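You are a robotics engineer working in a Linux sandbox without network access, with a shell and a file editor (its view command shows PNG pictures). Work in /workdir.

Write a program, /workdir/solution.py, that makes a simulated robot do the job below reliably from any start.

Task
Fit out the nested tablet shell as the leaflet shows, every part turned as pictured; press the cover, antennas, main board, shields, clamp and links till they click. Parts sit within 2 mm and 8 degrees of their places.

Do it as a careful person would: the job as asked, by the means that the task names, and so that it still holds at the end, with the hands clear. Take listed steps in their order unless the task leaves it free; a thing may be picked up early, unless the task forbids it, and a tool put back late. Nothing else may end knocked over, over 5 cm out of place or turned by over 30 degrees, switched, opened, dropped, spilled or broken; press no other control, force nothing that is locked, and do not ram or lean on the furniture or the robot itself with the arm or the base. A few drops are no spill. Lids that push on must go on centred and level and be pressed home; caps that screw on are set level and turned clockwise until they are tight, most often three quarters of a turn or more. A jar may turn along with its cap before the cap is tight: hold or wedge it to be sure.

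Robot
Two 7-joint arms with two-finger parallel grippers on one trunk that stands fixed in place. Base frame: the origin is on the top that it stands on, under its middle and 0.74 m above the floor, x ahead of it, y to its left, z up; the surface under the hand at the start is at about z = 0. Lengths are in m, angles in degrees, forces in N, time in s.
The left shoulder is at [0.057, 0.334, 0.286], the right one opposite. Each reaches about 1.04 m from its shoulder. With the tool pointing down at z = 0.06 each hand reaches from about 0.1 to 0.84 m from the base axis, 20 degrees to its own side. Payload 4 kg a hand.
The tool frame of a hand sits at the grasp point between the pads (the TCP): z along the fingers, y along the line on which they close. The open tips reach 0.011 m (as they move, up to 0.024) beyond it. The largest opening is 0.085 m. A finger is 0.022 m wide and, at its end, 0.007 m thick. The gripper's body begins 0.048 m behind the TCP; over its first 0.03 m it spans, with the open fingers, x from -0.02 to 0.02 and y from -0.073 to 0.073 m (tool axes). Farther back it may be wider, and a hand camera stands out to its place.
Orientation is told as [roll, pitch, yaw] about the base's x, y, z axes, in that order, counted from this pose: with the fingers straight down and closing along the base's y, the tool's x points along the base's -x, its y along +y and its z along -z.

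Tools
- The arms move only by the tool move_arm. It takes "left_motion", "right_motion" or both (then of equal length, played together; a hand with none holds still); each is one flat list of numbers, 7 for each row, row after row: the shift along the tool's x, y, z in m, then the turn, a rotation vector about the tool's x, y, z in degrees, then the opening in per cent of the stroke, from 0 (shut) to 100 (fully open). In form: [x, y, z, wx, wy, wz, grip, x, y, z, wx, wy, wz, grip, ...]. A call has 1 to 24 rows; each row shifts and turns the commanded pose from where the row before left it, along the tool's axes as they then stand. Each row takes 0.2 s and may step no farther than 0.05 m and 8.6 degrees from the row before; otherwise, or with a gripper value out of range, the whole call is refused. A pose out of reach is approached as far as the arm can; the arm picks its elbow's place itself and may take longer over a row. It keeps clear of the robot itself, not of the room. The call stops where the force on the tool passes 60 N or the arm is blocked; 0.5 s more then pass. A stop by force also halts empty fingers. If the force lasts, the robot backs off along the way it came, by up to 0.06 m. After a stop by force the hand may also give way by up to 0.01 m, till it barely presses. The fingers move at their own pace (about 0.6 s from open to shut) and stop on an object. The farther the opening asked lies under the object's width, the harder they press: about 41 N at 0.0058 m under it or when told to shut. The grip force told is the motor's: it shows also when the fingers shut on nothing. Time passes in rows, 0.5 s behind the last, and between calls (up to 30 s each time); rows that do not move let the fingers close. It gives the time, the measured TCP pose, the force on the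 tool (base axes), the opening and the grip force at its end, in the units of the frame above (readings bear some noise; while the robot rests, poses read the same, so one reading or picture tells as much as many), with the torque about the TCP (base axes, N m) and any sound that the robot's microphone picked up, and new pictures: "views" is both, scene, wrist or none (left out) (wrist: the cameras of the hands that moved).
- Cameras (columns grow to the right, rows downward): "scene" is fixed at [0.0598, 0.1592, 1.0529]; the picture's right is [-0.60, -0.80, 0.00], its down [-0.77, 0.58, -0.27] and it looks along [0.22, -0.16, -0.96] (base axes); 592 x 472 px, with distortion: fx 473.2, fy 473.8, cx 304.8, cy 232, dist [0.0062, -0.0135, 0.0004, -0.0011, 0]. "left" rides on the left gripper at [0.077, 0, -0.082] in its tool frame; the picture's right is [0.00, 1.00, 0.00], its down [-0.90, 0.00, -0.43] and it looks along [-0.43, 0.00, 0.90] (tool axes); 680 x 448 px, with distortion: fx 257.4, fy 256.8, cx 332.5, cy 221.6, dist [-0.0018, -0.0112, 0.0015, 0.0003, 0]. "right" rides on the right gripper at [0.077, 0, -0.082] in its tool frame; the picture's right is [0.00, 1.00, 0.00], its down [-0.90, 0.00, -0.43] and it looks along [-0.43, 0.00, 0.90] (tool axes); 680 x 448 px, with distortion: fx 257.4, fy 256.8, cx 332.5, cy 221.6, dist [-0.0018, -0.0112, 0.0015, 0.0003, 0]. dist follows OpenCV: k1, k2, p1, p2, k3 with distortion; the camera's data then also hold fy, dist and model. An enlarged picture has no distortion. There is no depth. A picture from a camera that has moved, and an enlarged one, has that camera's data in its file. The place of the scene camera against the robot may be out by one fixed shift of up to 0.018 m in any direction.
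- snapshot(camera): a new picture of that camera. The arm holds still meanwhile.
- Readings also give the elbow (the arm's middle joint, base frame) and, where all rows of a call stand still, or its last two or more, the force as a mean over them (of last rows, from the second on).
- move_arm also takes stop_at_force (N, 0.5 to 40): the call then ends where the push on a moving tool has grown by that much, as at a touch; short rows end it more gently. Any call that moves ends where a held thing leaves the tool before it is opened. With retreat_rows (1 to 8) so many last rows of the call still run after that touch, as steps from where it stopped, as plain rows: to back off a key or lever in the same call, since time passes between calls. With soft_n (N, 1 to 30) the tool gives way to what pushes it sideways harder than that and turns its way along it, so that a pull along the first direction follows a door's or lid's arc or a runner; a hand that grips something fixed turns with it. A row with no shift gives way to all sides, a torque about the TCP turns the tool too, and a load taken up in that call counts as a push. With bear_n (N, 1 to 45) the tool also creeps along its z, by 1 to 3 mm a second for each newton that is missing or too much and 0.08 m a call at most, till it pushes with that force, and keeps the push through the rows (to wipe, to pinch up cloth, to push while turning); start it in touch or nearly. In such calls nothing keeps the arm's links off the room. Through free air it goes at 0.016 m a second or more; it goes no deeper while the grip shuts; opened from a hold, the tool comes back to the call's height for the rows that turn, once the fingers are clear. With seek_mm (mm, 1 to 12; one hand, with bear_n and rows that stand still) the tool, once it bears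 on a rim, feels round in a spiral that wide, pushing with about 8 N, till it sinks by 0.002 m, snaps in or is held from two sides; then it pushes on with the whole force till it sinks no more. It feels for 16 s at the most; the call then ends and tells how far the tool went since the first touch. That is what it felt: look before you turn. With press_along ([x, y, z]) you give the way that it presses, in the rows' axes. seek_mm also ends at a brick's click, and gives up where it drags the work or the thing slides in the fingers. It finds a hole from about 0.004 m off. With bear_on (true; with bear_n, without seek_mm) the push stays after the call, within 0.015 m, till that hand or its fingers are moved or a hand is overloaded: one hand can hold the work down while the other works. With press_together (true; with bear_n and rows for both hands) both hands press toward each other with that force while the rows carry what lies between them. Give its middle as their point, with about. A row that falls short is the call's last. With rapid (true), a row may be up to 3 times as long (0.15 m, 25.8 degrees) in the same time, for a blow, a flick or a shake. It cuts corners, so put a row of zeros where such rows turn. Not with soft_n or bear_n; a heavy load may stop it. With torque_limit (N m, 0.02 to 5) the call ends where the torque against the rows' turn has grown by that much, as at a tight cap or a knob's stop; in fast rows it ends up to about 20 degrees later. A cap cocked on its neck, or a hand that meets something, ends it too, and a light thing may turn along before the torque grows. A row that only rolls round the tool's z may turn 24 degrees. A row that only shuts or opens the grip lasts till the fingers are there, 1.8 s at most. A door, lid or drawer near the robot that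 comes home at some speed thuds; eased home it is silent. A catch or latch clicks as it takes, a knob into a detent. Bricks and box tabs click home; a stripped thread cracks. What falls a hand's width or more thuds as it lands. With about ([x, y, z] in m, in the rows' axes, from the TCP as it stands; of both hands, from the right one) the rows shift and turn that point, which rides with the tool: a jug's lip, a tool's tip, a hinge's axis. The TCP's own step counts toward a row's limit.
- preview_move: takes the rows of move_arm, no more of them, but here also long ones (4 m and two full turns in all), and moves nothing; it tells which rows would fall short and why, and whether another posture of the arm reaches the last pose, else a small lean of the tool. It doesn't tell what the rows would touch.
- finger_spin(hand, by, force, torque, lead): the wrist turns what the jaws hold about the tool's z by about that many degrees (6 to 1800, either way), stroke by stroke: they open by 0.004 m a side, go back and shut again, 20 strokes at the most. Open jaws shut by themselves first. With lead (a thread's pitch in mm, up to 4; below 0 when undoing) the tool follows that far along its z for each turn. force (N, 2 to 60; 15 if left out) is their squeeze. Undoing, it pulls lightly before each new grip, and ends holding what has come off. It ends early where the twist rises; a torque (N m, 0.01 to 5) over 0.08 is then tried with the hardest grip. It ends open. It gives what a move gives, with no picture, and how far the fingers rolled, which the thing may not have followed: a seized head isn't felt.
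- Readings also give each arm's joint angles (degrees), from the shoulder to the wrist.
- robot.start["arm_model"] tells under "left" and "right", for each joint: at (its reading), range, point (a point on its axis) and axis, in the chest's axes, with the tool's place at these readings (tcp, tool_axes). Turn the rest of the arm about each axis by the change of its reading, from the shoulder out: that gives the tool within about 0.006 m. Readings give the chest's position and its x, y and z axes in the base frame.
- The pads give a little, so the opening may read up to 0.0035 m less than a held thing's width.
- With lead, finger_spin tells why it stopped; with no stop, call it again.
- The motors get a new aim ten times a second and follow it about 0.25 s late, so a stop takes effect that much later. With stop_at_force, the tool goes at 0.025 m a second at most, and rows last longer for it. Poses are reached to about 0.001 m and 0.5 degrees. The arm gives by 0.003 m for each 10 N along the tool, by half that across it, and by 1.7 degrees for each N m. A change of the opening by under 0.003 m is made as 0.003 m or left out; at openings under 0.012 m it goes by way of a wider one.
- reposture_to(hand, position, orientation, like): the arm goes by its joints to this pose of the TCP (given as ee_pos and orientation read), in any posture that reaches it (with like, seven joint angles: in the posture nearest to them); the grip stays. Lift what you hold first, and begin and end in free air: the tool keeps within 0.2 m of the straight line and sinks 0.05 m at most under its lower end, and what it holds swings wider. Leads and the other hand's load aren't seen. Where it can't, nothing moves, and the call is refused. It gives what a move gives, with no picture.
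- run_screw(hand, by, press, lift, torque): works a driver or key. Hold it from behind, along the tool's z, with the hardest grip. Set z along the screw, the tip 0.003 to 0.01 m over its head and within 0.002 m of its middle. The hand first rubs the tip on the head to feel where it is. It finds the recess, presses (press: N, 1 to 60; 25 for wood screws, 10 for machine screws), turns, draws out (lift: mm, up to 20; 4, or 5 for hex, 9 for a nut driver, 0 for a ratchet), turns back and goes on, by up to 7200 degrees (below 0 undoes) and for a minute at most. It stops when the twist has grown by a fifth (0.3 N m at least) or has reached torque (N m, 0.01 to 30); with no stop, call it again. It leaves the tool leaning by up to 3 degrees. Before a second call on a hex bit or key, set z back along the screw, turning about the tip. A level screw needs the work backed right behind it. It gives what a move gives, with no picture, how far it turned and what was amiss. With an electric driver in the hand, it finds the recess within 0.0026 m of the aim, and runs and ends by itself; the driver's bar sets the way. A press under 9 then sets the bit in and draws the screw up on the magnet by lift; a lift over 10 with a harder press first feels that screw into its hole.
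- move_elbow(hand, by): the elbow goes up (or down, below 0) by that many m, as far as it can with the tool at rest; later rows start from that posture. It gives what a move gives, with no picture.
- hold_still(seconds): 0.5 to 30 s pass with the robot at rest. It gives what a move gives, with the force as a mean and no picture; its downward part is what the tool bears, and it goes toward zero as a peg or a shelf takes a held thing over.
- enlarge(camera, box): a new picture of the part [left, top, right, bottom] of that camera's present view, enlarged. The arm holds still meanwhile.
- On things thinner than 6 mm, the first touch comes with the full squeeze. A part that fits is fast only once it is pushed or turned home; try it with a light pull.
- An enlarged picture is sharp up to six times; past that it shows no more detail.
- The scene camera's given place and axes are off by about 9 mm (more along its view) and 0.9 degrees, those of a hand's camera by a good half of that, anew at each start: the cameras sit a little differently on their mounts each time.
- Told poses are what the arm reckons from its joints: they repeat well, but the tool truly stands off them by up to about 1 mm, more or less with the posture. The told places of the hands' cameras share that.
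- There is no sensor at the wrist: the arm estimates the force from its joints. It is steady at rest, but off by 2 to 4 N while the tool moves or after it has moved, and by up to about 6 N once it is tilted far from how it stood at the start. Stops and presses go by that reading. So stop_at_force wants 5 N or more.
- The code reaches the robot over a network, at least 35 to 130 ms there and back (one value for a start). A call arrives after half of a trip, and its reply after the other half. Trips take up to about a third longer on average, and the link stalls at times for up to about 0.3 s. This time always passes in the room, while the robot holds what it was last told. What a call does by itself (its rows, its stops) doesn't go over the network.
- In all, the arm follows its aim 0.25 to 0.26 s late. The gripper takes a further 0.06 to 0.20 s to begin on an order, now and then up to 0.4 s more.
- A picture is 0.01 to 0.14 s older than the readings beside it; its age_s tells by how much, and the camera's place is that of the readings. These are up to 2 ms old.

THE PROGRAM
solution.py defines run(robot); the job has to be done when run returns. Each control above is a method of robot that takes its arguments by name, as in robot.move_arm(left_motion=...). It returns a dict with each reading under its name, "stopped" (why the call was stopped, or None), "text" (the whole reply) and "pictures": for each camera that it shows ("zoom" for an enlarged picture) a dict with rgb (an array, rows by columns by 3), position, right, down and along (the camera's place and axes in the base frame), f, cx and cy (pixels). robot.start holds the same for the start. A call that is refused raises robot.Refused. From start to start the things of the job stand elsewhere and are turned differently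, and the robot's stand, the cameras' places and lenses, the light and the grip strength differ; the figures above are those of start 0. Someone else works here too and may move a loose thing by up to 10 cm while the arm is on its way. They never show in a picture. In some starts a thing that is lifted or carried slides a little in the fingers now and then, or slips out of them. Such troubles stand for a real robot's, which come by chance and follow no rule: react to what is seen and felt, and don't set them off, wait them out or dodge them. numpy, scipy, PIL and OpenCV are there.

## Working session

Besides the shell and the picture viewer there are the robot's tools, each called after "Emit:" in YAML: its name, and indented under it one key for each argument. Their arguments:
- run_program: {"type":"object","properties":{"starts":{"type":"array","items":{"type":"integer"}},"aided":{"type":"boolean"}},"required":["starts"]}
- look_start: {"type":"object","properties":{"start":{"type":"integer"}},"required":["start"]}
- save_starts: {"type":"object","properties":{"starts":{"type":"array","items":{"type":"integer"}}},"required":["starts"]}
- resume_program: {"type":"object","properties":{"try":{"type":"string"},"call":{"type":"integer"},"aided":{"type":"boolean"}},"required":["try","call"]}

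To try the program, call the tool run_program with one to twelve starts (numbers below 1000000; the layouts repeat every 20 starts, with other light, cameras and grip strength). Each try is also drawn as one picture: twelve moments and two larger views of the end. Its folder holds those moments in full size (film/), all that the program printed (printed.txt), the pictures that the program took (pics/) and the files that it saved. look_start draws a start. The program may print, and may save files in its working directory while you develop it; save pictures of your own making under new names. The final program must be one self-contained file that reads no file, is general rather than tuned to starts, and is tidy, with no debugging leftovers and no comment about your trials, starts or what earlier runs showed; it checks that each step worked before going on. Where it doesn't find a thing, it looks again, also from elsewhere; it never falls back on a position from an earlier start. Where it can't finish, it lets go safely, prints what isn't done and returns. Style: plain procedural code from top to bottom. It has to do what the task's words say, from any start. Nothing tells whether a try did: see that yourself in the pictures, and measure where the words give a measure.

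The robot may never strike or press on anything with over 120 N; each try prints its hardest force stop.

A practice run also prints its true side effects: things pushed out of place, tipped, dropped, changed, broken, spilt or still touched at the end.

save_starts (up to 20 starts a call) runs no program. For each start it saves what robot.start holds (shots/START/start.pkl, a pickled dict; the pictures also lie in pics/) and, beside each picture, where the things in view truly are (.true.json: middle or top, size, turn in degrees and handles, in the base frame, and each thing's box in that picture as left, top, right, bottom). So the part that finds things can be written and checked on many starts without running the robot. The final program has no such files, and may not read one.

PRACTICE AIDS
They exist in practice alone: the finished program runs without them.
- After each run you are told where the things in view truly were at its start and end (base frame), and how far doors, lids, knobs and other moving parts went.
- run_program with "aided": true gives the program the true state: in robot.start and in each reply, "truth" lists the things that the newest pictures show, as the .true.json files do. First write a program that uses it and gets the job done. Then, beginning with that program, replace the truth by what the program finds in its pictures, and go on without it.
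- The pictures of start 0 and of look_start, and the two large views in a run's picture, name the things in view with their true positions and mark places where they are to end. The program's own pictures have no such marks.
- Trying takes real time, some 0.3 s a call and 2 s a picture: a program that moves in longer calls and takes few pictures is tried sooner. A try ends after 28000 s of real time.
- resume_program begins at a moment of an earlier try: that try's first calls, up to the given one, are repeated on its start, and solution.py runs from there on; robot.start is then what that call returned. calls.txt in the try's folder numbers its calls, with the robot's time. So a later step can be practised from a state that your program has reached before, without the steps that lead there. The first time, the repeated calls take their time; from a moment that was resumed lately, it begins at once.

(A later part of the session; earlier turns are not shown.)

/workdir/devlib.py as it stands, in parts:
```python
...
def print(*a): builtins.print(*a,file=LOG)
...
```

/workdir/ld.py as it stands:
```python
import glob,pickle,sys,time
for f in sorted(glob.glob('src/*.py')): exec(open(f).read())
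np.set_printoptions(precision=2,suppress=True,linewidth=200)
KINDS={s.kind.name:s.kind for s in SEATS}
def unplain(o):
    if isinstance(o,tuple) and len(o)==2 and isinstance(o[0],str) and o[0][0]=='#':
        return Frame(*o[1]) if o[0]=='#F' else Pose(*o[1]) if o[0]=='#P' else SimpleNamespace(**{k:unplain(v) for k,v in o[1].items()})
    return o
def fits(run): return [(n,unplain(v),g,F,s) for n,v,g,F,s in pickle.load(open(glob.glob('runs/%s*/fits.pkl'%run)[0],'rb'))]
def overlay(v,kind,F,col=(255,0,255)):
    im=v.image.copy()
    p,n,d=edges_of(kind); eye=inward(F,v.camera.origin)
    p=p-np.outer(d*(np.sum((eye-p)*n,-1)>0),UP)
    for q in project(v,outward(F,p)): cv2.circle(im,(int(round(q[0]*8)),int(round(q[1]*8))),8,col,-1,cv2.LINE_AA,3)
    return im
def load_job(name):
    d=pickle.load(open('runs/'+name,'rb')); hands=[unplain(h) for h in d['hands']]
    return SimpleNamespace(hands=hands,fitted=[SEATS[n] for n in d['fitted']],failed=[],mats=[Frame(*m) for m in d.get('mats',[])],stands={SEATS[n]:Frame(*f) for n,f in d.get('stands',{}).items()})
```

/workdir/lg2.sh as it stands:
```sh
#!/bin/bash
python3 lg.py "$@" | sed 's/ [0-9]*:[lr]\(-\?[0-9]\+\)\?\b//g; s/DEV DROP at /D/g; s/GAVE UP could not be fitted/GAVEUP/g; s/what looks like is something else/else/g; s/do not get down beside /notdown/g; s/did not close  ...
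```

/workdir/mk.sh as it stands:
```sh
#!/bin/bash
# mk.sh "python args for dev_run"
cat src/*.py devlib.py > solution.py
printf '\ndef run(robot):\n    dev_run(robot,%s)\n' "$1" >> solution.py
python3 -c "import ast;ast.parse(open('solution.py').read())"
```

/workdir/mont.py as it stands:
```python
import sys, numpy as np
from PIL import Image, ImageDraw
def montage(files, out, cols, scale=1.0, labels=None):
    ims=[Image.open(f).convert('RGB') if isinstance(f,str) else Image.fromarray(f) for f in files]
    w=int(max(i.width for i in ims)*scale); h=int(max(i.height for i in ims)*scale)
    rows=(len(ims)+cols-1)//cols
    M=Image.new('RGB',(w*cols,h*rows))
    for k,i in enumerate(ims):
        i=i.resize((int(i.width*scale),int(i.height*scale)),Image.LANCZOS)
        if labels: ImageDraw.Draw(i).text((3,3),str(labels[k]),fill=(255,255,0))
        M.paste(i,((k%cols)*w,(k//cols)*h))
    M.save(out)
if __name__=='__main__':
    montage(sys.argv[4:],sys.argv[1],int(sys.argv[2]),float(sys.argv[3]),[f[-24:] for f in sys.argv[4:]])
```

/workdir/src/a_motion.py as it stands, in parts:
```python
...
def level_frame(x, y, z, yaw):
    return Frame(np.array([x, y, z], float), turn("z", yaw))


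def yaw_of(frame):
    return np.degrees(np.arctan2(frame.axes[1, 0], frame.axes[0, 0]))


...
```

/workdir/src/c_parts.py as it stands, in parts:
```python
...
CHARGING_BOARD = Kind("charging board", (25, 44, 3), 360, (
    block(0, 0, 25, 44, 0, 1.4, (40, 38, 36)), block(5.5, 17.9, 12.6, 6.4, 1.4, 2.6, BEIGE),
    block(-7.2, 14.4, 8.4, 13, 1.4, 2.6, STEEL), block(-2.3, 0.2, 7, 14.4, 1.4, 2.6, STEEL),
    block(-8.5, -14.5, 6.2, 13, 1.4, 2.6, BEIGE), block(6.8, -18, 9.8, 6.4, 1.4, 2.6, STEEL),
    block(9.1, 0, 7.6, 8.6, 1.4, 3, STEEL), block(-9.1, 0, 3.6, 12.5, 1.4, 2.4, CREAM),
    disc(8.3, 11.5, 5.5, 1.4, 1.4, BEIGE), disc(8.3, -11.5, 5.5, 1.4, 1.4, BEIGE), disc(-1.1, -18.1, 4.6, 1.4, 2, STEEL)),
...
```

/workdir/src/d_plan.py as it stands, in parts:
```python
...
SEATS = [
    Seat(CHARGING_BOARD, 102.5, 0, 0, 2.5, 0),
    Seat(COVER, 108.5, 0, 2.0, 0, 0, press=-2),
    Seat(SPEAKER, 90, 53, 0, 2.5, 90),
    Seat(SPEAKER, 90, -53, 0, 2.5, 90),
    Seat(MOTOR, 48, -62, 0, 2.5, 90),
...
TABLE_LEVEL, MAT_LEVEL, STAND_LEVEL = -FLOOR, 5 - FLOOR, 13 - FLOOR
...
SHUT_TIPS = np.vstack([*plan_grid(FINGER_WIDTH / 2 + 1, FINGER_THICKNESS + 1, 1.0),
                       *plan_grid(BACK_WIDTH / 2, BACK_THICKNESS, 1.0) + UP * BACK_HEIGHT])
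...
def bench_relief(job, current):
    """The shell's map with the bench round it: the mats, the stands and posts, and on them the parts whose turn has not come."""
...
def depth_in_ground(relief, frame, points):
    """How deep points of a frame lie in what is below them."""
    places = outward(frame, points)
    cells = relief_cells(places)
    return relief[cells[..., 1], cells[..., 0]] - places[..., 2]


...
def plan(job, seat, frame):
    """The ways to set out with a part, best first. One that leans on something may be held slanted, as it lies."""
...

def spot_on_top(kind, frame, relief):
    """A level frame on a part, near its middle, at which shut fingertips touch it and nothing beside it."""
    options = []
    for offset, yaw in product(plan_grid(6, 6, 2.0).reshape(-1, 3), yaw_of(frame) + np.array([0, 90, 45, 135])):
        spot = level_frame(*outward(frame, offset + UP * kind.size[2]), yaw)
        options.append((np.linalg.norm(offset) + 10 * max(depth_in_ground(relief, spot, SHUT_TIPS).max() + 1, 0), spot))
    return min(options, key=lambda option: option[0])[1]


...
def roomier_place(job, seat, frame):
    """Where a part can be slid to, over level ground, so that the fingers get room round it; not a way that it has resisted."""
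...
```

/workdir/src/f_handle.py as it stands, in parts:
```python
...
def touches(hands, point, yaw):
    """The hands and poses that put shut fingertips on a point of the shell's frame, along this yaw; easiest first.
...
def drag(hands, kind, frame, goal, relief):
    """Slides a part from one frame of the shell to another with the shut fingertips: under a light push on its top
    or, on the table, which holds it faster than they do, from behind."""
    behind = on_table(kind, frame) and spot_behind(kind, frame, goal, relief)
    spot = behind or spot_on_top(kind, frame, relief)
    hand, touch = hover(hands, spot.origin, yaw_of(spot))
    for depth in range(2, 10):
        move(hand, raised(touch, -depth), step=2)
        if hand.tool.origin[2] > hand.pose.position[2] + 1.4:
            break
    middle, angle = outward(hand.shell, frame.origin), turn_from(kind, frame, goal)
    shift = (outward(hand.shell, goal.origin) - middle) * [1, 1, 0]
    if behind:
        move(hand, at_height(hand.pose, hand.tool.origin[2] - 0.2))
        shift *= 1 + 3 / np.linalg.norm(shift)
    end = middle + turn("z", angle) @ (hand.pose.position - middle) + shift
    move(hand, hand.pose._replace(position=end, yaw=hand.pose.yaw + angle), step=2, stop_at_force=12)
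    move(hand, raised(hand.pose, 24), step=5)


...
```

View /workdir/v/a.jpg

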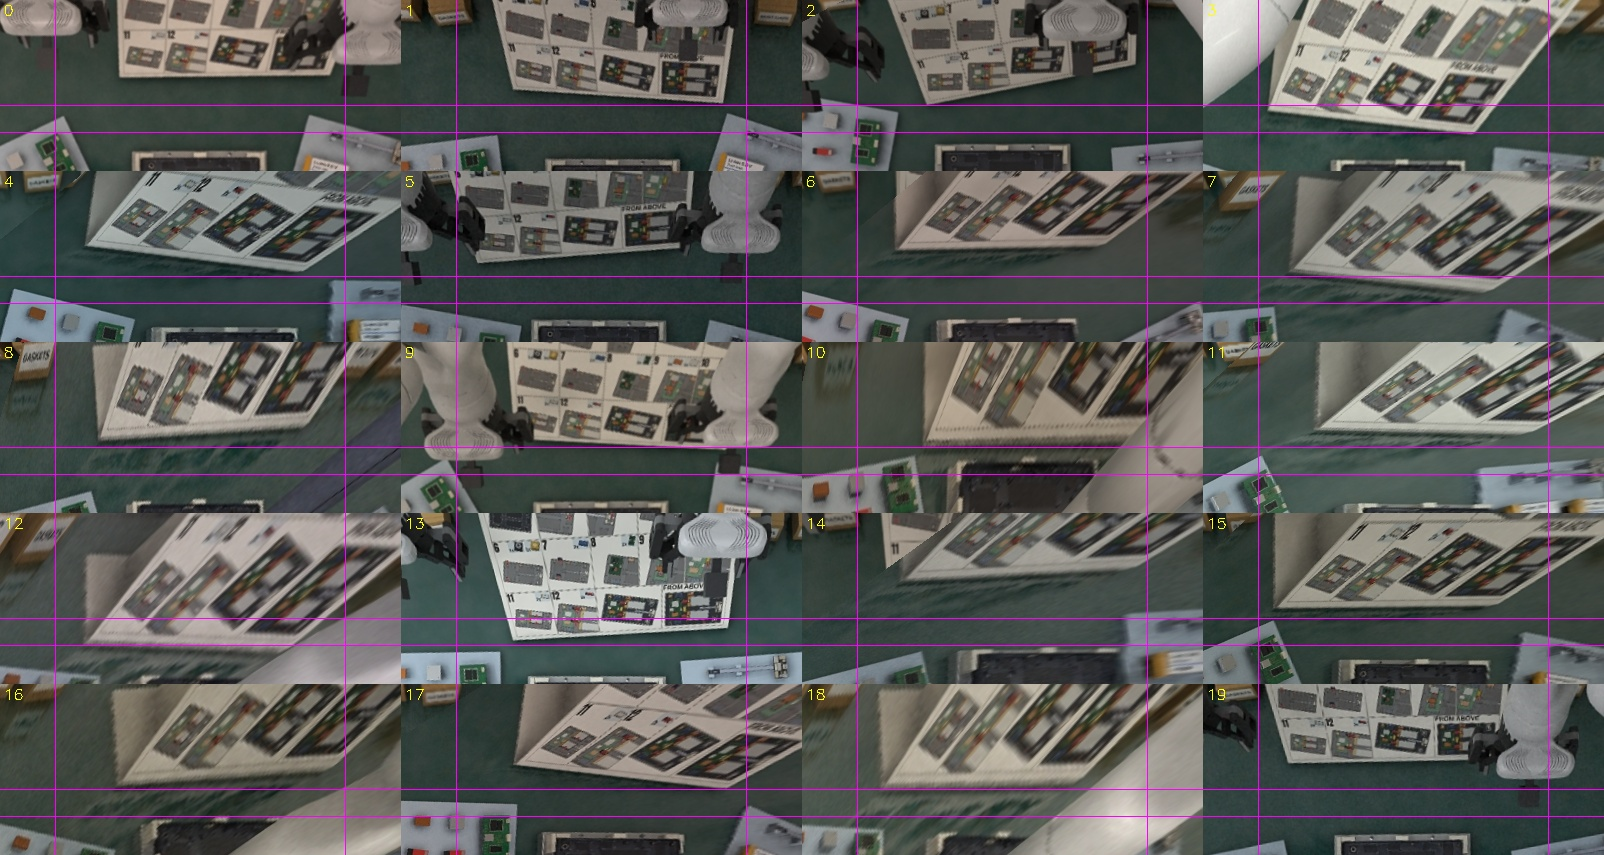

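```bash
cd /workdir && python3 - <<'E'
def sub(f,a,b):
    s=open(f).read(); assert s.count(a)==1,(f,a,s.count(a)); open(f,'w').write(s.replace(a,b))
sub('src/d_plan.py','''def spot_on_top(kind, frame, relief):
    """A level frame on a part, near its middle, at which shut fingertips touch it and nothing beside it."""
''','''def spots_on_top(kind, frame, relief):
    """Level frames on a part for shut fingertips; first those near its middle at which they touch nothing beside it."""
''')
sub('src/d_plan.py','''        options.append((np.linalg.norm(offset) + 10 * max(depth_in_ground(relief, spot, SHUT_TIPS).max() + 1, 0), spot))
    return min(options, key=lambda option: option[0])[1]
''','''        options.append((np.linalg.norm(offset) + 10 * max(depth_in_ground(relief, spot, SHUT_TIPS).max() + 1, 0), spot))
    return [spot for _, spot in sorted(options, key=lambda option: option[0])]
''')
sub('src/f_handle.py','''    spot = behind or spot_on_top(kind, frame, relief)
''','''    spot = behind or max(spots_on_top(kind, frame, relief), key=lambda spot: bool(touches(hands, spot.origin, yaw_of(spot))))
''')
E
cat > s66.py <<'E'
from ld import *
job=load_job('063_start271/j00.pkl'); job.relief=bench_relief(job,SEATS[0]); job.slides=[]
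F=level_frame(309.7,132.3,MAT_LEVEL,6)
for k in range(6):
    t=time.time()
    spot=max(spots_on_top(CHARGING_BOARD,F,job.relief),key=lambda spot: bool(touches(job.hands, spot.origin, yaw_of(spot)))); print(spot.origin,yaw_of(spot),len(touches(job.hands, spot.origin, yaw_of(spot))),time.time()-t)
    F=roomier_place(job,SEATS[0],F); job.slides.append(F); P=plan(job,SEATS[0],F); print('->',F.origin,[(c.hand.name,round(c.cost,1),c.grip.lean) for c in P[:3]],time.time()-t)
    if P: break
E
python3 s66.py
```

```text
[309.7 132.3  -5.5] 141.0 2 0.3837287425994873
-> [318.41 135.64  -8.5 ] [('right', np.float64(16.1), -20), ('right', np.float64(16.1), 20), ('right', np.float64(17.3), -25)] 2.2912893295288086
```

```bash
cd /workdir && find runs/048_* -name "*.pkl" ! -name "j*.pkl" -delete; find runs/0[0-4]* -name "rec*.pkl" -delete; find runs/0[0-4]* -name "over*.pkl" -delete; du -sh runs; du -sh runs/* | sort -h | tail -3; du -sh runs/048_start148/pics
./mk.sh "None,19,tries=16,go_on=True,norecheck=True,only=(2,4,5,6,7,8,9,14),often=(2,4,5,6,7,8,9,14),twice=(4,4,4,14)"
```

```text
3.2G	runs
99M	runs/063_start266
106M	runs/063_start271
111M	runs/063_start261
du: cannot access 'runs/048_start148/pics': No such file or directory
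```

Emit:
run_program:
  starts: [300,301,302,303,304,305,306,307,308,309]
  aided: true

```text
start 300: the program ran to its end; ended at 2552 s after 1691 calls; force stops 0; side effects: none; picture: runs/064_start300/film.png
truly, at the start (base frame, m): kitted charging board middle [0.401, -0.368, 0.015], turned 74.0 degrees; vibration motor middle [0.255, -0.193, 0.016], turned -106.0 degrees; headphone jack middle [0.237, -0.254, 0.016], turned 166.0 degrees; volume key block middle [0.261, -0.342, 0.016], turned -20.0 degrees; rear camera middle [0.266, 0.265, 0.016], turned -59.0 degrees; front camera middle [0.231, 0.342, 0.016], turned -73.0 degrees; battery cell middle [0.366, -0.22, 0.015], turned -104.0 degrees; speaker box middle [0.308, -0.177, 0.016], turned -103.0 degrees; battery cell middle [0.33, -0.339, 0.015], turned -108.0 degrees; speaker box middle [0.293, -0.235, 0.016], turned -14.0 degrees; port cover middle [0.273, -0.29, 0.015], turned -109.0 degrees; ribbon clamp middle [0.258, 0.396, 0.016], turned -69.0 degrees; main board middle [0.394, 0.314, 0.015], turned -63.0 degrees; large shield middle [0.39, 0.396, 0.012], turned 25.0 degrees; small shield middle [0.361, 0.457, 0.012], turned -68.0 degrees; antenna middle [0.317, 0.274, 0.016], turned -62.0 degrees
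truly, at the end (base frame, m): kitted charging board middle [0.401, -0.368, 0.015], turned 74.0 degrees; vibration motor middle [0.258, -0.018, 0.016], turned 175.0 degrees; headphone jack middle [0.383, -0.018, 0.016], turned -90.0 degrees; volume key block middle [0.383, 0.046, 0.016], turned -90.0 degrees; rear camera middle [0.38, 0.126, 0.017], turned 0.0 degrees; front camera middle [0.262, 0.126, 0.017], turned 90.0 degrees; battery cell middle [0.366, -0.22, 0.015], turned -104.0 degrees; speaker box middle [0.373, -0.06, 0.016], turned -90.0 degrees; battery cell middle [0.33, -0.339, 0.015], turned -108.0 degrees; speaker box middle [0.293, -0.235, 0.016], turned -14.0 degrees; port cover middle [0.273, -0.29, 0.015], turned -109.0 degrees; ribbon clamp middle [0.35, 0.011, 0.019], turned -125.0 degrees; main board middle [0.394, 0.314, 0.015], turned -63.0 degrees; large shield middle [0.39, 0.396, 0.012], turned 25.0 degrees; small shield middle [0.361, 0.457, 0.012], turned -68.0 degrees; antenna middle [0.379, 0.092, 0.016], turned -90.0 degrees

start 301: the program ran to its end; ended at 3380 s after 2141 calls; force stops 0; side effects: none; picture: runs/064_start301/film.png
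truly, at the start (base frame, m): kitted charging board middle [0.366, -0.322, 0.015], turned 72.0 degrees; volume key block middle [0.227, -0.292, 0.016], turned -22.0 degrees; rear camera middle [0.193, 0.344, 0.016], turned -77.0 degrees; front camera middle [0.182, 0.427, 0.016], turned -91.0 degrees; battery cell middle [0.336, -0.174, 0.015], turned -106.0 degrees; speaker box middle [0.279, -0.128, 0.016], turned -105.0 degrees; battery cell middle [0.296, -0.291, 0.015], turned -110.0 degrees; speaker box middle [0.263, -0.186, 0.016], turned -16.0 degrees; port cover middle [0.241, -0.24, 0.015], turned -111.0 degrees; ribbon clamp middle [0.225, 0.471, 0.016], turned -87.0 degrees; main board middle [0.33, 0.351, 0.015], turned -81.0 degrees; large shield middle [0.35, 0.43, 0.012], turned 7.0 degrees; small shield middle [0.342, 0.497, 0.012], turned -86.0 degrees; antenna middle [0.244, 0.336, 0.016], turned -80.0 degrees; battery link middle [0.287, 0.427, 0.014], turned -79.0 degrees; antenna middle [0.234, 0.397, 0.016], turned 5.0 degrees
truly, at the end (base frame, m): kitted charging board middle [0.366, -0.322, 0.015], turned 72.0 degrees; vibration motor middle [0.208, 0.032, 0.016], turned 103.0 degrees; headphone jack middle [0.333, 0.032, 0.016], turned -90.0 degrees; volume key block middle [0.264, -0.138, 0.011], turned -85.0 degrees; rear camera middle [0.329, 0.176, 0.017], turned -90.0 degrees; front camera middle [0.211, 0.176, 0.017], turned -90.0 degrees; battery cell middle [0.336, -0.174, 0.015], turned -106.0 degrees; speaker box middle [0.323, -0.01, 0.016], turned -90.0 degrees; battery cell middle [0.296, -0.291, 0.015], turned -110.0 degrees; speaker box middle [0.263, -0.186, 0.016], turned -16.0 degrees; port cover middle [0.241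, -0.24, 0.015], turned -111.0 degrees; ribbon clamp middle [0.248, 0.069, 0.019], turned -128.0 degrees; main board middle [0.33, 0.351, 0.015], turned -81.0 degrees; large shield middle [0.35, 0.43, 0.012], turned 7.0 degrees; small shield middle [0.342, 0.497, 0.012], turned -86.0 degrees; antenna middle [0.329, 0.142, 0.016], turned -90.0 degrees

start 302: the program ran to its end; ended at 1519 s after 1221 calls; force stops 0; side effects: none; picture: runs/064_start302/film.png
truly, at the start (base frame, m): kitted charging board middle [0.389, -0.379, 0.015], turned 95.0 degrees; vibration motor middle [0.191, -0.266, 0.016], turned -85.0 degrees; headphone jack middle [0.195, -0.33, 0.016], turned -173.0 degrees; volume key block middle [0.248, -0.404, 0.016], turned 1.0 degrees; rear camera middle [0.278, 0.333, 0.016], turned -94.0 degrees; front camera middle [0.293, 0.416, 0.016], turned -108.0 degrees; battery cell middle [0.304, -0.253, 0.015], turned -83.0 degrees; speaker box middle [0.234, -0.233, 0.016], turned -82.0 degrees; battery cell middle [0.312, -0.377, 0.015], turned -87.0 degrees; speaker box middle [0.241, -0.292, 0.016], turned 7.0 degrees; port cover middle [0.242, -0.35, 0.015], turned -88.0 degrees; ribbon clamp middle [0.347, 0.445, 0.016], turned -104.0 degrees; main board middle [0.411, 0.299, 0.015], turned -98.0 degrees; large shield middle [0.454, 0.369, 0.012], turned -10.0 degrees; small shield middle [0.466, 0.436, 0.012], turned -103.0 degrees; antenna middle [0.325, 0.311, 0.016], turned -97.0 degrees
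truly, at the end (base frame, m): kitted charging board middle [0.389, -0.379, 0.015], turned 95.0 degrees; vibration motor middle [0.258, -0.018, 0.016], turned 164.0 degrees; headphone jack middle [0.383, -0.018, 0.016], turned -90.0 degrees; volume key block middle [0.383, 0.047, 0.016], turned -90.0 degrees; rear camera middle [0.379, 0.126, 0.017], turned 0.0 degrees; front camera middle [0.261, 0.126, 0.017], turned 180.0 degrees; battery cell middle [0.304, -0.253, 0.015], turned -83.0 degrees; speaker box middle [0.373, -0.059, 0.016], turned -90.0 degrees; battery cell middle [0.312, -0.377, 0.015], turned -87.0 degrees; speaker box middle [0.241, -0.292, 0.016], turned 7.0 degrees; port cover middle [0.242, -0.35, 0.015], turned -88.0 degrees; ribbon clamp middle [0.32, 0.067, 0.017], turned -90.0 degrees; main board middle [0.411, 0.299, 0.015], turned -98.0 degrees; large shield middle [0.454, 0.369, 0.012], turned -10.0 degrees; small shield middle [0.466, 0.436, 0.012], turned -103.0 degrees; antenna middle [0.379, 0.092, 0.016], turned 90.0 degrees

start 303: the program ran to its end; ended at 3558 s after 2384 calls; force stops 0; side effects: none; picture: runs/064_start303/film.png
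truly, at the start (base frame, m): kitted charging board middle [0.343, -0.611, 0.015], turned 84.0 degrees; vibration motor middle [0.169, -0.465, 0.016], turned -96.0 degrees; headphone jack middle [0.162, -0.529, 0.016], turned 176.0 degrees; volume key block middle [0.201, -0.611, 0.016], turned -10.0 degrees; rear camera middle [0.103, 0.074, 0.016], turned -102.0 degrees; front camera middle [0.129, 0.154, 0.016], turned -116.0 degrees; battery cell middle [0.283, -0.472, 0.015], turned -94.0 degrees; speaker box middle [0.217, -0.44, 0.016], turned -93.0 degrees; battery cell middle [0.268, -0.595, 0.015], turned -98.0 degrees; speaker box middle [0.214, -0.5, 0.016], turned -4.0 degrees; port cover middle [0.204, -0.557, 0.015], turned -99.0 degrees; ribbon clamp middle [0.186, 0.175, 0.016], turned -112.0 degrees; main board middle [0.23, 0.022, 0.015], turned -106.0 degrees; large shield middle [0.282, 0.085, 0.012], turned -18.0 degrees; small shield middle [0.303, 0.15, 0.012], turned -111.0 degrees; antenna middle [0.146, 0.046, 0.016], turned -105.0 degrees
truly, at the end (base frame, m): kitted charging board middle [0.343, -0.611, 0.015], turned 84.0 degrees; vibration motor middle [0.208, -0.268, 0.016], turned 72.0 degrees; headphone jack middle [0.333, -0.268, 0.016], turned -90.0 degrees; volume key block middle [0.333, -0.204, 0.016], turned -90.0 degrees; rear camera middle [0.329, -0.124, 0.017], turned 180.0 degrees; front camera middle [0.209, -0.162, 0.017], turned 83.0 degrees; battery cell middle [0.283, -0.472, 0.015], turned -94.0 degrees; speaker box middle [0.323, -0.31, 0.016], turned -90.0 degrees; battery cell middle [0.268, -0.595, 0.015], turned -98.0 degrees; speaker box middle [0.214, -0.5, 0.016], turned -4.0 degrees; port cover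 middle [0.204, -0.557, 0.015], turned -99.0 degrees; ribbon clamp middle [0.27, -0.183, 0.017], turned -90.0 degrees; main board middle [0.197, 0.049, 0.014], turned -105.0 degrees; large shield middle [0.282, 0.087, 0.012], turned -18.0 degrees; small shield middle [0.303, 0.151, 0.012], turned -111.0 degrees; antenna middle [0.329, -0.158, 0.016], turned 90.0 degrees

start 304: the program ran to its end; ended at 1415 s after 1156 calls; force stops 0; side effects: none; picture: runs/064_start304/film.png
truly, at the start (base frame, m): kitted charging board middle [0.421, -0.283, 0.015], turned 89.0 degrees; vibration motor middle [0.235, -0.153, 0.016], turned -91.0 degrees; headphone jack middle [0.233, -0.217, 0.016], turned -179.0 degrees; volume key block middle [0.279, -0.295, 0.016], turned -5.0 degrees; rear camera middle [0.188, 0.399, 0.016], turned -98.0 degrees; front camera middle [0.208, 0.481, 0.016], turned -112.0 degrees; battery cell middle [0.349, -0.15, 0.015], turned -89.0 degrees; speaker box middle [0.281, -0.123, 0.016], turned -88.0 degrees; battery cell middle [0.345, -0.274, 0.015], turned -93.0 degrees; speaker box middle [0.282, -0.183, 0.016], turned 1.0 degrees; port cover middle [0.277, -0.241, 0.015], turned -94.0 degrees; ribbon clamp middle [0.264, 0.506, 0.016], turned -108.0 degrees; main board middle [0.318, 0.356, 0.015], turned -102.0 degrees; large shield middle [0.366, 0.423, 0.012], turned -14.0 degrees; small shield middle [0.382, 0.489, 0.012], turned -107.0 degrees; antenna middle [0.233, 0.373, 0.016], turned -101.0 degrees
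truly, at the end (base frame, m): kitted charging board middle [0.421, -0.283, 0.015], turned 89.0 degrees; vibration motor middle [0.229, 0.128, 0.016], turned 55.0 degrees; headphone jack middle [0.333, 0.082, 0.016], turned -89.0 degrees; volume key block middle [0.326, 0.144, 0.016], turned -178.0 degrees; rear camera middle [0.329, 0.226, 0.017], turned -1.0 degrees; front camera middle [0.211, 0.226, 0.017], turned -90.0 degrees; battery cell middle [0.349, -0.15, 0.015], turned -89.0 degrees; speaker box middle [0.323, 0.04, 0.016], turned -90.0 degrees; battery cell middle [0.345, -0.274, 0.015], turned -93.0 degrees; speaker box middle [0.282, -0.183, 0.016], turned 1.0 degrees; port cover middle [0.277, -0.241, 0.015], turned -94.0 degrees; ribbon clamp middle [0.27, 0.167, 0.017], turned -90.0 degrees; main board middle [0.318, 0.356, 0.015], turned -102.0 degrees; large shield middle [0.366, 0.423, 0.012], turned -14.0 degrees; small shield middle [0.382, 0.489, 0.012], turned -107.0 degrees; antenna middle [0.329, 0.192, 0.016], turned -90.0 degrees

start 305: the program ran to its end; ended at 1341 s after 1045 calls; force stops 0; side effects: none; picture: runs/064_start305/film.png
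truly, at the start (base frame, m): kitted charging board middle [0.338, -0.37, 0.015], turned 76.0 degrees; vibration motor middle [0.186, -0.2, 0.016], turned -104.0 degrees; headphone jack middle [0.17, -0.262, 0.016], turned 168.0 degrees; volume key block middle [0.197, -0.349, 0.016], turned -18.0 degrees; rear camera middle [0.201, 0.278, 0.016], turned -94.0 degrees; front camera middle [0.215, 0.361, 0.016], turned -108.0 degrees; battery cell middle [0.298, -0.224, 0.015], turned -102.0 degrees; speaker box middle [0.238, -0.182, 0.016], turned -101.0 degrees; battery cell middle [0.266, -0.344, 0.015], turned -106.0 degrees; speaker box middle [0.225, -0.241, 0.016], turned -12.0 degrees; port cover middle [0.208, -0.296, 0.015], turned -107.0 degrees; ribbon clamp middle [0.269, 0.391, 0.016], turned -104.0 degrees; main board middle [0.334, 0.245, 0.015], turned -98.0 degrees; large shield middle [0.377, 0.315, 0.012], turned -10.0 degrees; small shield middle [0.388, 0.382, 0.012], turned -103.0 degrees; antenna middle [0.248, 0.256, 0.016], turned -97.0 degrees
truly, at the end (base frame, m): kitted charging board middle [0.338, -0.37, 0.015], turned 76.0 degrees; vibration motor middle [0.258, -0.018, 0.016], turned -119.0 degrees; headphone jack middle [0.384, -0.017, 0.016], turned -90.0 degrees; volume key block middle [0.383, 0.047, 0.016], turned 90.0 degrees; rear camera middle [0.379, 0.126, 0.017], turned -89.0 degrees; front camera middle [0.261, 0.126, 0.017], turned 0.0 degrees; battery cell middle [0.298, -0.224, 0.015], turned -102.0 degrees; speaker box middle [0.373, -0.06, 0.016], turned -90.0 degrees; battery cell middle [0.266, -0.344, 0.015], turned -106.0 degrees; speaker box middle [0.225, -0.241, 0.016], turned -12.0 degrees; port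 cover middle [0.208, -0.296, 0.015], turned -107.0 degrees; ribbon clamp middle [0.32, 0.067, 0.017], turned -90.0 degrees; main board middle [0.334, 0.245, 0.015], turned -98.0 degrees; large shield middle [0.377, 0.315, 0.012], turned -10.0 degrees; small shield middle [0.388, 0.382, 0.012], turned -103.0 degrees; antenna middle [0.332, 0.166, 0.012], turned -90.0 degrees

start 306: the program ran to its end; ended at 3748 s after 2200 calls; force stops 0; side effects: none; picture: runs/064_start306/film.png
truly, at the start (base frame, m): kitted charging board middle [0.397, -0.349, 0.015], turned 116.0 degrees; volume key block middle [0.276, -0.424, 0.016], turned 22.0 degrees; rear camera middle [0.229, 0.325, 0.016], turned -99.0 degrees; front camera middle [0.25, 0.406, 0.016], turned -113.0 degrees; battery cell middle [0.272, -0.263, 0.015], turned -62.0 degrees; speaker box middle [0.2, -0.27, 0.016], turned -61.0 degrees; battery cell middle [0.325, -0.375, 0.015], turned -66.0 degrees; speaker box middle [0.228, -0.323, 0.016], turned 28.0 degrees; port cover middle [0.25, -0.376, 0.015], turned -67.0 degrees; ribbon clamp middle [0.306, 0.43, 0.016], turned -109.0 degrees; main board middle [0.358, 0.28, 0.015], turned -103.0 degrees; large shield middle [0.407, 0.346, 0.012], turned -15.0 degrees; small shield middle [0.425, 0.411, 0.012], turned -108.0 degrees; antenna middle [0.273, 0.299, 0.016], turned -102.0 degrees; battery link middle [0.347, 0.366, 0.014], turned -101.0 degrees; antenna middle [0.287, 0.359, 0.016], turned -17.0 degrees
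truly, at the end (base frame, m): kitted charging board middle [0.397, -0.349, 0.015], turned 116.0 degrees; vibration motor middle [0.258, -0.018, 0.016], turned -89.0 degrees; headphone jack middle [0.29, 0.012, 0.026], turned 135.0 degrees; volume key block middle [0.383, 0.046, 0.016], turned 90.0 degrees; rear camera middle [0.291, 0.012, 0.017], turned 135.0 degrees; front camera middle [0.261, 0.126, 0.017], turned 0.0 degrees; battery cell middle [0.272, -0.263, 0.015], turned -62.0 degrees; speaker box middle [0.373, -0.06, 0.016], turned 90.0 degrees; battery cell middle [0.325, -0.375, 0.015], turned -66.0 degrees; speaker box middle [0.228, -0.323, 0.016], turned 28.0 degrees; port cover middle [0.25, -0.376, 0.015], turned -67.0 degrees; ribbon clamp middle [0.32, 0.067, 0.017], turned -90.0 degrees; main board middle [0.358, 0.28, 0.015], turned -103.0 degrees; large shield middle [0.407, 0.346, 0.012], turned -15.0 degrees; small shield middle [0.425, 0.411, 0.012], turned -108.0 degrees; antenna middle [0.379, 0.092, 0.016], turned -90.0 degrees

start 307: the program ran to its end; ended at 1867 s after 1442 calls; force stops 0; side effects: none; picture: runs/064_start307/film.png
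truly, at the start (base frame, m): kitted charging board middle [0.41, -0.397, 0.015], turned 72.0 degrees; vibration motor middle [0.271, -0.217, 0.016], turned -108.0 degrees; headphone jack middle [0.25, -0.277, 0.016], turned 164.0 degrees; volume key block middle [0.27, -0.366, 0.016], turned -22.0 degrees; rear camera middle [0.268, 0.304, 0.016], turned -77.0 degrees; front camera middle [0.258, 0.388, 0.016], turned -91.0 degrees; battery cell middle [0.38, -0.248, 0.015], turned -106.0 degrees; speaker box middle [0.324, -0.202, 0.016], turned -105.0 degrees; battery cell middle [0.34, -0.365, 0.015], turned -110.0 degrees; speaker box middle [0.307, -0.26, 0.016], turned -16.0 degrees; port cover middle [0.285, -0.314, 0.015], turned -111.0 degrees; ribbon clamp middle [0.301, 0.431, 0.016], turned -87.0 degrees; main board middle [0.405, 0.311, 0.015], turned -81.0 degrees; large shield middle [0.425, 0.39, 0.012], turned 7.0 degrees; small shield middle [0.417, 0.457, 0.012], turned -86.0 degrees; antenna middle [0.319, 0.296, 0.016], turned -80.0 degrees
truly, at the end (base frame, m): kitted charging board middle [0.41, -0.397, 0.015], turned 72.0 degrees; vibration motor middle [0.258, -0.018, 0.016], turned -13.0 degrees; headphone jack middle [0.383, -0.018, 0.016], turned -90.0 degrees; volume key block middle [0.383, 0.046, 0.016], turned -90.0 degrees; rear camera middle [0.379, 0.126, 0.017], turned 0.0 degrees; front camera middle [0.261, 0.126, 0.017], turned 90.0 degrees; battery cell middle [0.38, -0.248, 0.015], turned -106.0 degrees; speaker box middle [0.373, -0.06, 0.016], turned -90.0 degrees; battery cell middle [0.34, -0.365, 0.015], turned -110.0 degrees; speaker box middle [0.307, -0.26, 0.016], turned -16.0 degrees; port cover middle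 [0.285, -0.314, 0.015], turned -111.0 degrees; ribbon clamp middle [0.32, 0.067, 0.017], turned -90.0 degrees; main board middle [0.405, 0.311, 0.015], turned -81.0 degrees; large shield middle [0.425, 0.39, 0.012], turned 7.0 degrees; small shield middle [0.417, 0.457, 0.012], turned -86.0 degrees; antenna middle [0.379, 0.092, 0.016], turned -90.0 degrees

start 308: the program ran to its end; ended at 3510 s after 2083 calls; force stops 0; side effects: none; picture: runs/064_start308/film.png
truly, at the start (base frame, m): kitted charging board middle [0.307, -0.58, 0.015], turned 121.0 degrees; vibration motor middle [0.08, -0.568, 0.016], turned -59.0 degrees; headphone jack middle [0.113, -0.623, 0.016], turned -147.0 degrees; volume key block middle [0.193, -0.665, 0.016], turned 27.0 degrees; rear camera middle [0.176, -0.015, 0.016], turned -69.0 degrees; front camera middle [0.155, 0.066, 0.016], turned -83.0 degrees; battery cell middle [0.175, -0.505, 0.015], turned -57.0 degrees; speaker box middle [0.104, -0.518, 0.016], turned -56.0 degrees; battery cell middle [0.238, -0.612, 0.015], turned -61.0 degrees; speaker box middle [0.137, -0.569, 0.016], turned 33.0 degrees; port cover middle [0.163, -0.62, 0.015], turned -62.0 degrees; ribbon clamp middle [0.192, 0.115, 0.016], turned -79.0 degrees; main board middle [0.311, 0.01, 0.015], turned -73.0 degrees; large shield middle [0.321, 0.091, 0.012], turned 15.0 degrees; small shield middle [0.304, 0.157, 0.012], turned -78.0 degrees; antenna middle [0.228, -0.016, 0.016], turned -72.0 degrees
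truly, at the end (base frame, m): kitted charging board middle [0.308, -0.58, 0.015], turned 121.0 degrees; headphone jack middle [0.333, -0.268, 0.016], turned -90.0 degrees; volume key block middle [0.185, -0.613, 0.018], turned -177.0 degrees; rear camera middle [0.329, -0.124, 0.017], turned 180.0 degrees; front camera middle [0.211, -0.124, 0.017], turned -90.0 degrees; battery cell middle [0.176, -0.505, 0.015], turned -57.0 degrees; speaker box middle [0.268, -0.364, 0.008], turned 83.0 degrees; battery cell middle [0.248, -0.614, 0.015], turned -62.0 degrees; speaker box middle [0.323, -0.31, 0.016], turned 90.0 degrees; port cover middle [0.163, -0.62, 0.015], turned -62.0 degrees; ribbon clamp middle [0.212, 0.07, 0.01], turned 115.0 degrees; main board middle [0.311, 0.01, 0.015], turned -73.0 degrees; large shield middle [0.321, 0.091, 0.012], turned 15.0 degrees; small shield middle [0.304, 0.157, 0.012], turned -78.0 degrees; antenna middle [0.329, -0.158, 0.016], turned 90.0 degrees; battery link middle [0.259, 0.079, 0.014], turned -71.0 degrees

start 309: the program ran to its end; ended at 1417 s after 1093 calls; force stops 0; side effects: none; picture: runs/064_start309/film.png
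truly, at the start (base frame, m): kitted charging board middle [0.425, -0.386, 0.015], turned 80.0 degrees; vibration motor middle [0.262, -0.227, 0.016], turned -100.0 degrees; headphone jack middle [0.25, -0.29, 0.016], turned 172.0 degrees; volume key block middle [0.283, -0.375, 0.016], turned -14.0 degrees; rear camera middle [0.289, 0.285, 0.016], turned -54.0 degrees; front camera middle [0.246, 0.357, 0.016], turned -68.0 degrees; battery cell middle [0.375, -0.243, 0.015], turned -98.0 degrees; speaker box middle [0.312, -0.206, 0.016], turned -97.0 degrees; battery cell middle [0.351, -0.365, 0.015], turned -102.0 degrees; speaker box middle [0.304, -0.265, 0.016], turned -8.0 degrees; port cover middle [0.29, -0.322, 0.015], turned -103.0 degrees; ribbon clamp middle [0.268, 0.414, 0.016], turned -64.0 degrees; main board middle [0.412, 0.345, 0.015], turned -58.0 degrees; large shield middle [0.399, 0.426, 0.012], turned 30.0 degrees; small shield middle [0.365, 0.485, 0.012], turned -63.0 degrees; antenna middle [0.339, 0.298, 0.016], turned -57.0 degrees
truly, at the end (base frame, m): kitted charging board middle [0.425, -0.386, 0.015], turned 80.0 degrees; vibration motor middle [0.258, -0.018, 0.016], turned -102.0 degrees; headphone jack middle [0.383, -0.018, 0.016], turned -90.0 degrees; volume key block middle [0.383, 0.046, 0.016], turned -90.0 degrees; rear camera middle [0.379, 0.126, 0.017], turned -90.0 degrees; front camera middle [0.261, 0.126, 0.017], turned -90.0 degrees; battery cell middle [0.375, -0.243, 0.015], turned -98.0 degrees; speaker box middle [0.373, -0.06, 0.016], turned -90.0 degrees; battery cell middle [0.351, -0.365, 0.015], turned -102.0 degrees; speaker box middle [0.304, -0.265, 0.016], turned -8.0 degrees; port cover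 middle [0.29, -0.322, 0.015], turned -103.0 degrees; ribbon clamp middle [0.32, 0.067, 0.017], turned -90.0 degrees; main board middle [0.412, 0.345, 0.015], turned -58.0 degrees; large shield middle [0.399, 0.426, 0.012], turned 30.0 degrees; small shield middle [0.365, 0.485, 0.012], turned -63.0 degrees; antenna middle [0.379, 0.092, 0.016], turned 90.0 degrees
```

```bash
cd /workdir && ls runs/064_start300 | wc -l && W=420 ./lg2.sh 064
```

```text
305
## 064_start300 cannot 0 elbow 17 
 4: l <D0.11> r <the right hand did not get through (out of reach)> <notthere>*4 l <REST [ 19 -31 0] -45> <D0.07> l <D0.71> l <D0.72> l10 ok
 7: r <D0.46> <notthere> r <REST [ 19 -31 0] -45> <TURN> l66.0 l ok
 14: l-25 <D0.73> l <D0.22> <notthere> l <REST [ 19 -31 0] -45> <TURN> l66.0 <TURN> <notthere>*3 r <REST [ 19 -31 0] -45> <TURN> <notthere>*3 r <REST [ 19 -31 0] -45> <TURN> <notthere>*2 r <REST [19 31 0] 135> <GAVEUP> <RECHECK 2> ok <RECHECK 4> ok <RECHECK 5> ok <RECHECK 6> ok <RECHECK 7> ok <RECHECK 8> ok <END real 3574s>
## 064_start301 cannot 1 elbow 18 
 2: l <D0.92> <DRAG [-4 -0] 4> ok
 4: l <D0.62> l <REST [ 19 -31 0] -45> <D0.92> l <D0.60> l <D0.95> l ok
 5: l <D0.09> l [371 l SLIP] <stopped> r <REST [ 19 -31 0] -45> <TURN> l66.0 l ok
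 6: l <D0.43> <notthere>*9 <GAVEUP>
 8: l-25 <REST [ 19 -31 0] 0> l ok
 9: r <D0.78> r <REST [ 19 -31 0] -45> <TURN> l66.0 l ok
 14: l-15 <D0.51> r <REST [ 19 -31 0] -45> <D0.73> r <REST [ 19 -31 0] -45> <TURN> l66.0 <TURN> l <REST [ 19 -31 0] -45> <TURN> l <REST [ 19 -31 0] -45> <TURN> l <REST [ 19 -31 0] -45> <TURN> l <REST [ 19 -31 0] -45> <TURN> l <REST [ 19 -31 0] -45> <TURN> l <REST [ 19 -31 0] -45> <TURN> l <REST [ 19 -31 0] -45> <TURN> l <REST [ 19 -31 0] -45> <TURN> l <REST [ 19 -31
## 064_start302 cannot 0 elbow 11 
 4: l-10 <D0.94> r <REST [ 19 -31 0] -45> <D0.12> r <REST [ 19 -31 0] -45> <D0.20> l <REST [ 19 -31 0] -45> <D0.87> <DRAG [-2 3] -11> <TURN> l ok
 5: l-10 <REST [19 31 0] 0> <D0.26> l <REST [19 31 0] 0> l ok
 9: l <D0.06> l <REST [ 19 -31 0] -45> <TURN> l66.0 l ok
 14: l <D0.05> l <D0.46> l ok <RECHECK 2> ok <RECHECK 4> ok <RECHECK 5> ok <RECHECK 6> ok <RECHECK 7> ok <RECHECK 8> ok <END real 1967s>
## 064_start303 cannot 52 elbow 22 
 2: r-15 <REST [19 31 0] 0> <D0.11> l15 <REST [19 31 0] 0> r ok
 4: r-20 <D0.41> r-30 <REST [19 31 0] 0> <D0.19> l15 <D0.48> <DRAG [-21 11] 0> r-30 <D0.64> l10 <noclose> l <REST [ 19 -31 0] 30> <SLID 23 -3.5 sup0 0.58 sup 0.62 gap 12.2> <TURN> r66.0 l ok
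 5: r-10 <REST [19 31 0] 0> <D0.86> l ok
 6: r <D0.05> <KEYS expect 67 see 129> r <REST [19 31 0] 45> r ok
 7: r <D0.96> <notthere>*4 l <noclose> l <noclose> l <noclose> <DRAG [-0 -8] 0> l <noclose> l <notdown> l <notdown> <DRAG [-8 0] 0> l <noclose> <notthere> r-10 <noclose> <GAVEUP>
 8: r <D0.39> r <notdown> r ok
 14: r <D0.71> r <D0.84> r ok <RECHECK 2> ok <RECHECK 4> ok <RECHECK 5> ok <RECHECK 6> ok <RECHECK 7> <notthere> l <noclose> l <noclose> l <noclose> <DRAG [ -7 -23] 0> <notthere> l <notdown> l <notdown> r-10 <notdown> <DRAG [-7 -4] 0> <notthere> l <noclose> l <notdown> l <do not get down be
## 064_start304 cannot 3 elbow 10 
 2: l <D0.11> l <REST [19 31 0] 0> l ok
 4: l <D0.49> l <D0.82> r <REST [ 19 -31 0] -45> <D0.17> r <REST [ 19 -31 0] -45> <D0.35> r ok
 8: l-25 <REST [ 19 -31 0] 0> <D0.47> r-10 ok
 9: l-15 <REST [19 31 0] 0> <D0.80> r <REST [ 19 -31 0] -45> <TURN> l66.0 l ok
 14: l <D0.50> r <D0.07> r ok <RECHECK 2> ok <RECHECK 4> ok <RECHECK 5> ok <RECHECK 6> ok <RECHECK 7> ok <RECHECK 8> ok <END real 1967s>
## 064_start305 cannot 0 elbow 9 
 4: l <D0.94> l <D0.28> l <D0.66> ok
 5: l20 <D0.76> l10 <REST [19 31 0] 0> l ok
 6: r-25 <REST [19 31 0] 45> <D0.24> <KEYS expect 62 see 28> <DRAG [-16 1] 0> l25 ok
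 7: l-20 <D0.38> r <REST [ 19 -31 0] -45> <TURN> l66.0 l ok
 8: r-10 [653 r SLIP] <stopped> r10 <D0.63> l10 ok
 14: l-10 ok <RECHECK 2> ok <RECHECK 4> ok <RECHECK 5> ok <RECHECK 6> ok <RECHECK 7> ok <RECHECK 8> ok <END real 2052s>
## 064_start306 cannot 0 elbow 19 
 4: l-15 <D0.26> l <is no longer there> l <D0.11> l <D0.60> r <D0.84> r <REST [ 19 -31 0] -45> <TURN> r ok
 5: l-10 <REST [19 31 0] -45> <D0.84> <notthere> l <REST [ 19 -31 0] -45> <TURN> <notthere>*3 <GAVEUP>
 6: r10 <D0.66> <KEYS expect 28 see -11> r ok
 8: r <D0.79> <notthere> r <REST [ 19 -31 0] -45> <heldback> [1239 r force on the tool changed by as much as was] <notthere> <GAVEUP>
 9: r <D0.32> r <REST [19 31 0] 0> r ok
 14: l <D0.83> l <D0.52> l ok <RECHECK 2> ok <RECHECK 4> ok <RECHECK 5> <notthere> r <REST [ 19 -31 0] -45> <heldback> [1755 r force on the tool changed by as much as was] <notthere>*3 <GAVEUP> <RECHECK 6> ok <RECHECK 7> ok <RECHECK 8> <notthere>*2 <GAVEUP> <END real 5381s>
## 064_start307 cannot 0 elbow 10 
 2: r <D0.12> r <REST [19 31 0] 0> r ok
 4: l <D0.04> r <REST [ 19 -31 0] -45> <D0.24> r <D0.32> r <D0.27> r <noclose> l <noclose> l-10 <REST [19 31 0] 0> l ok
 5: l <D0.71> l <is no longer there> l <REST [19 31 0] 135> l <REST [ 19 -31 0] -45> <TURN> l66.0 l ok
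 6: l10 <D0.97> l15 <SLID 49 4.25 sup0 0.58 sup 0.59 gap 23.9> <DRAG [-2 5] 0> <DRAG [-1 5] -0> <OFFSEAT [ 0.07 -3.04 2.51] 0.0 tilt 8.0> l ok
 7: l-10 <D0.50> r <REST [ 19 -31 0] -45> <TURN> l66.0 l ok
 9: l <D0.51> l <REST [19 31 0] 0> l ok
 14: l <D0.81> r-10 <REST [19 31 0] 0> <D0.69> r ok <RECHECK 2> ok <RECHECK 4> ok <RECHECK 5> ok <RECHECK 6> ok <RECHECK 7> ok <RECHECK 8> ok <END real 2442s>
## 064_start308 cannot 28 elbow 15 
 2: r-10 <REST [19 31 0] 0> <D0.70> <notthere> r ok
 4: r-15 <D0.51> r-20 <REST [ 19 -31 0] 30> <D0.54> <DRAG [-27 18] 0> l-15 <REST [ 19 -31 0] 30> <D0.15> <DRAG [1 8] 0> l-15 <REST [ 19 -31 0] 30> <D0.20> r-20 ok
 6: r <REST [19 31 0] 45> <D0.16> <notthere>*2 <KEYS expect 100 see -61 FLIPPED> r-10 <notdown> <KEYS expect 119 see -61 FLIPPED> r-15 <notdown> <KEYS expect 119 see -61 FLIPPED> r <notdown> <notthere> <KEYS expect 119 see -61 FLIPPED> <DRAG [8 2] 0> <notthere>*4 <KEYS expect 119 see -61 FLIPPED> r-10 <notdown> <notthere>*3 <GAVE UP could 
 7: r <D0.81> l <REST [ 19 -31 0] 30> <TURN> r66.0 l ok
 8: l <D0.97> l <REST [ 19 -31 0] 30> <TURN> l <REST [ 19 -31 0] 30> <TURN> r66.0 l ok
 9: l <D0.16> l <REST [ 19 -31 0] 30> <TURN> r66.0 l ok
 14: l <D0.21> <notthere>*7 <GAVEUP> <RECHECK 2> ok <RECHECK 4> ok <RECHECK 5> ok <RECHECK 6> <notthere>*2 r <noclose> <notthere>*13 <GAVEUP> <RECHECK 7> ok <RECHECK 8> ok <END real 5390s>
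## 064_start309 cannot 0 elbow 6 
 2: r <D0.07> l <REST [ 19 -31 0] -45> <TURN> <notthere>*2 l <REST [ 19 -31 0] -45> <TURN> l66.0 l ok
 5: l <D0.04> l <REST [ 19 -31 0] -45> <TURN> l66.0 l ok
 6: l10 <D0.60> l <REST [19 31 0] 0> l ok
 9: l <D0.24> l <REST [ 19 -31 0] -45> <TURN> l66.0 l ok
 14: l20 ok <RECHECK 2> ok <RECHECK 4> ok <RECHECK 5> ok <RECHECK 6> ok <RECHECK 7> ok <RECHECK 8> ok <END real 1887s>
```

```bash
cd /workdir && awk '/RECHECK 2/{on=1} on' runs/064_start304/log.txt | grep -v "nudged\|elbow" | cut -c1-170; python3 mont.py v/a.jpg 2 0.9 runs/064_start304/pics/$(ls runs/064_start304/pics | grep zoom.png | tail -1) runs/064_start304/film/$(ls runs/064_start304/film | tail -1)
```

```text
  RECHECK 2
   exam#65 r sup 0.98/1  [90.  52.3] z 13.5 yaw -0 tilt 0.0 moved 0.7 | true [ 0.3 -0.2 -0.5] tilt 0 yaw -90.0
   shell 3 [ 0.11 -0.56  0.11] -0.04
  INSEAT [-0.04 -0.14 -0.11] -0.4 tilt 0.0
   hover right lean 0
   push [0.04 0.07 2.  ] F [2.5 0.3 4.3]
  HOME
   TRUTH speaker box [89.64 53.64] -90.0 tilt 0 [0.014, 0.019]
   TRUTH speaker box [312.8   13.52] 1.0 tilt 0 [0.013, 0.019]
  RECHECK 4
   exam#66 r sup 0.99/1  [ 47.1 -62.1] z 13.5 yaw 0 tilt 0.0 moved 0.9 | true [0.  0.5 0. ] tilt 0 yaw -105.0
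   shell 7 [-0.58 -0.33  0.02] -0.04
  INSEAT [-0.26  0.15 -0.04] 0.1 tilt 0.0
   hover right lean 0
   push [-0.14  0.09  2.3 ] F [ 1.5 -0.6  3.5]
  HOME
   TRUTH vibration motor [ 48.1  -61.53] -105.0 tilt 0 [0.014, 0.019]
  RECHECK 5
   exam#67 r sup 0.93/1  [48.1 62.6] z 13.5 yaw 0 tilt 0.0 moved 0.4 | true [ 0.3 -0.2 -0.5] tilt 0 yaw -90.0
   shell 5 [-0.45 -0.14  0.07] 0.00
  INSEAT [ 0.52 -0.25 -0.09] 0.1 tilt 0.1
   hover right lean 0
   push [-0.24  0.73  1.9 ] F [2.2 1.7 3.5]
  HOME
   TRUTH headphone jack [47.6  63.47] -90.0 tilt 0 [0.014, 0.019]
  RECHECK 6
   exam#68 r sup 0.97/1  [-15.8  63.3] z 13.5 yaw 0 tilt 0.0 moved 0.4 | true [ 0.9 -0.1 -0.5] tilt 0 yaw -90.0
   shell 6 [ 0.02  0.29 -0.16] -0.03
  INSEAT [0.14 0.02 0.16] 0.1 tilt 0.0
   hover right lean 0
   push [-0.19  0.43  1.8 ] F [1.4 0.9 1.3]
  HOME
   TRUTH volume key block [-16.4   64.22] -90.0 tilt 0 [0.014, 0.019]
  RECHECK 7
   exam#69 r sup 0.98/1  [-96.5 -58.3] z 13.5 yaw 0 tilt 0.0 moved 0.8 | true [-0.  -0.1  0.5] tilt 0 yaw -90.0
   shell 6 [0.03 0.73 0.  ] -0.01
  INSEAT [-0.49 -0.08 -0.03] 0.4 tilt 0.0
   hover right lean 0
   push [0.44 1.68 2.4 ] F [1.  1.1 5.3]
  HOME
   TRUTH front camera [-95.91 -59.1 ] -90.0 tilt 0 [0.014, 0.02]
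  RECHECK 8
   exam#70 r sup 1.00/1  [-96.1  59.4] z 13.5 yaw -1 tilt 0.0 moved 0.4 | true [ 0.3 -0.3  0.5] tilt 0 yaw -1.0
   shell 5 [0.31 0.75 0.16] 0.08
  INSEAT [-0.37 -0.41 -0.16] -0.6 tilt 0.0
   hover right lean 0
   push [-0.25  0.44  2.6 ] F [2.4 0.  5.4]
  HOME
   TRUTH rear camera [-96.38  58.9 ] -1.0 tilt 0 [0.014, 0.02]
All parts are fitted.
END real 1967s
```

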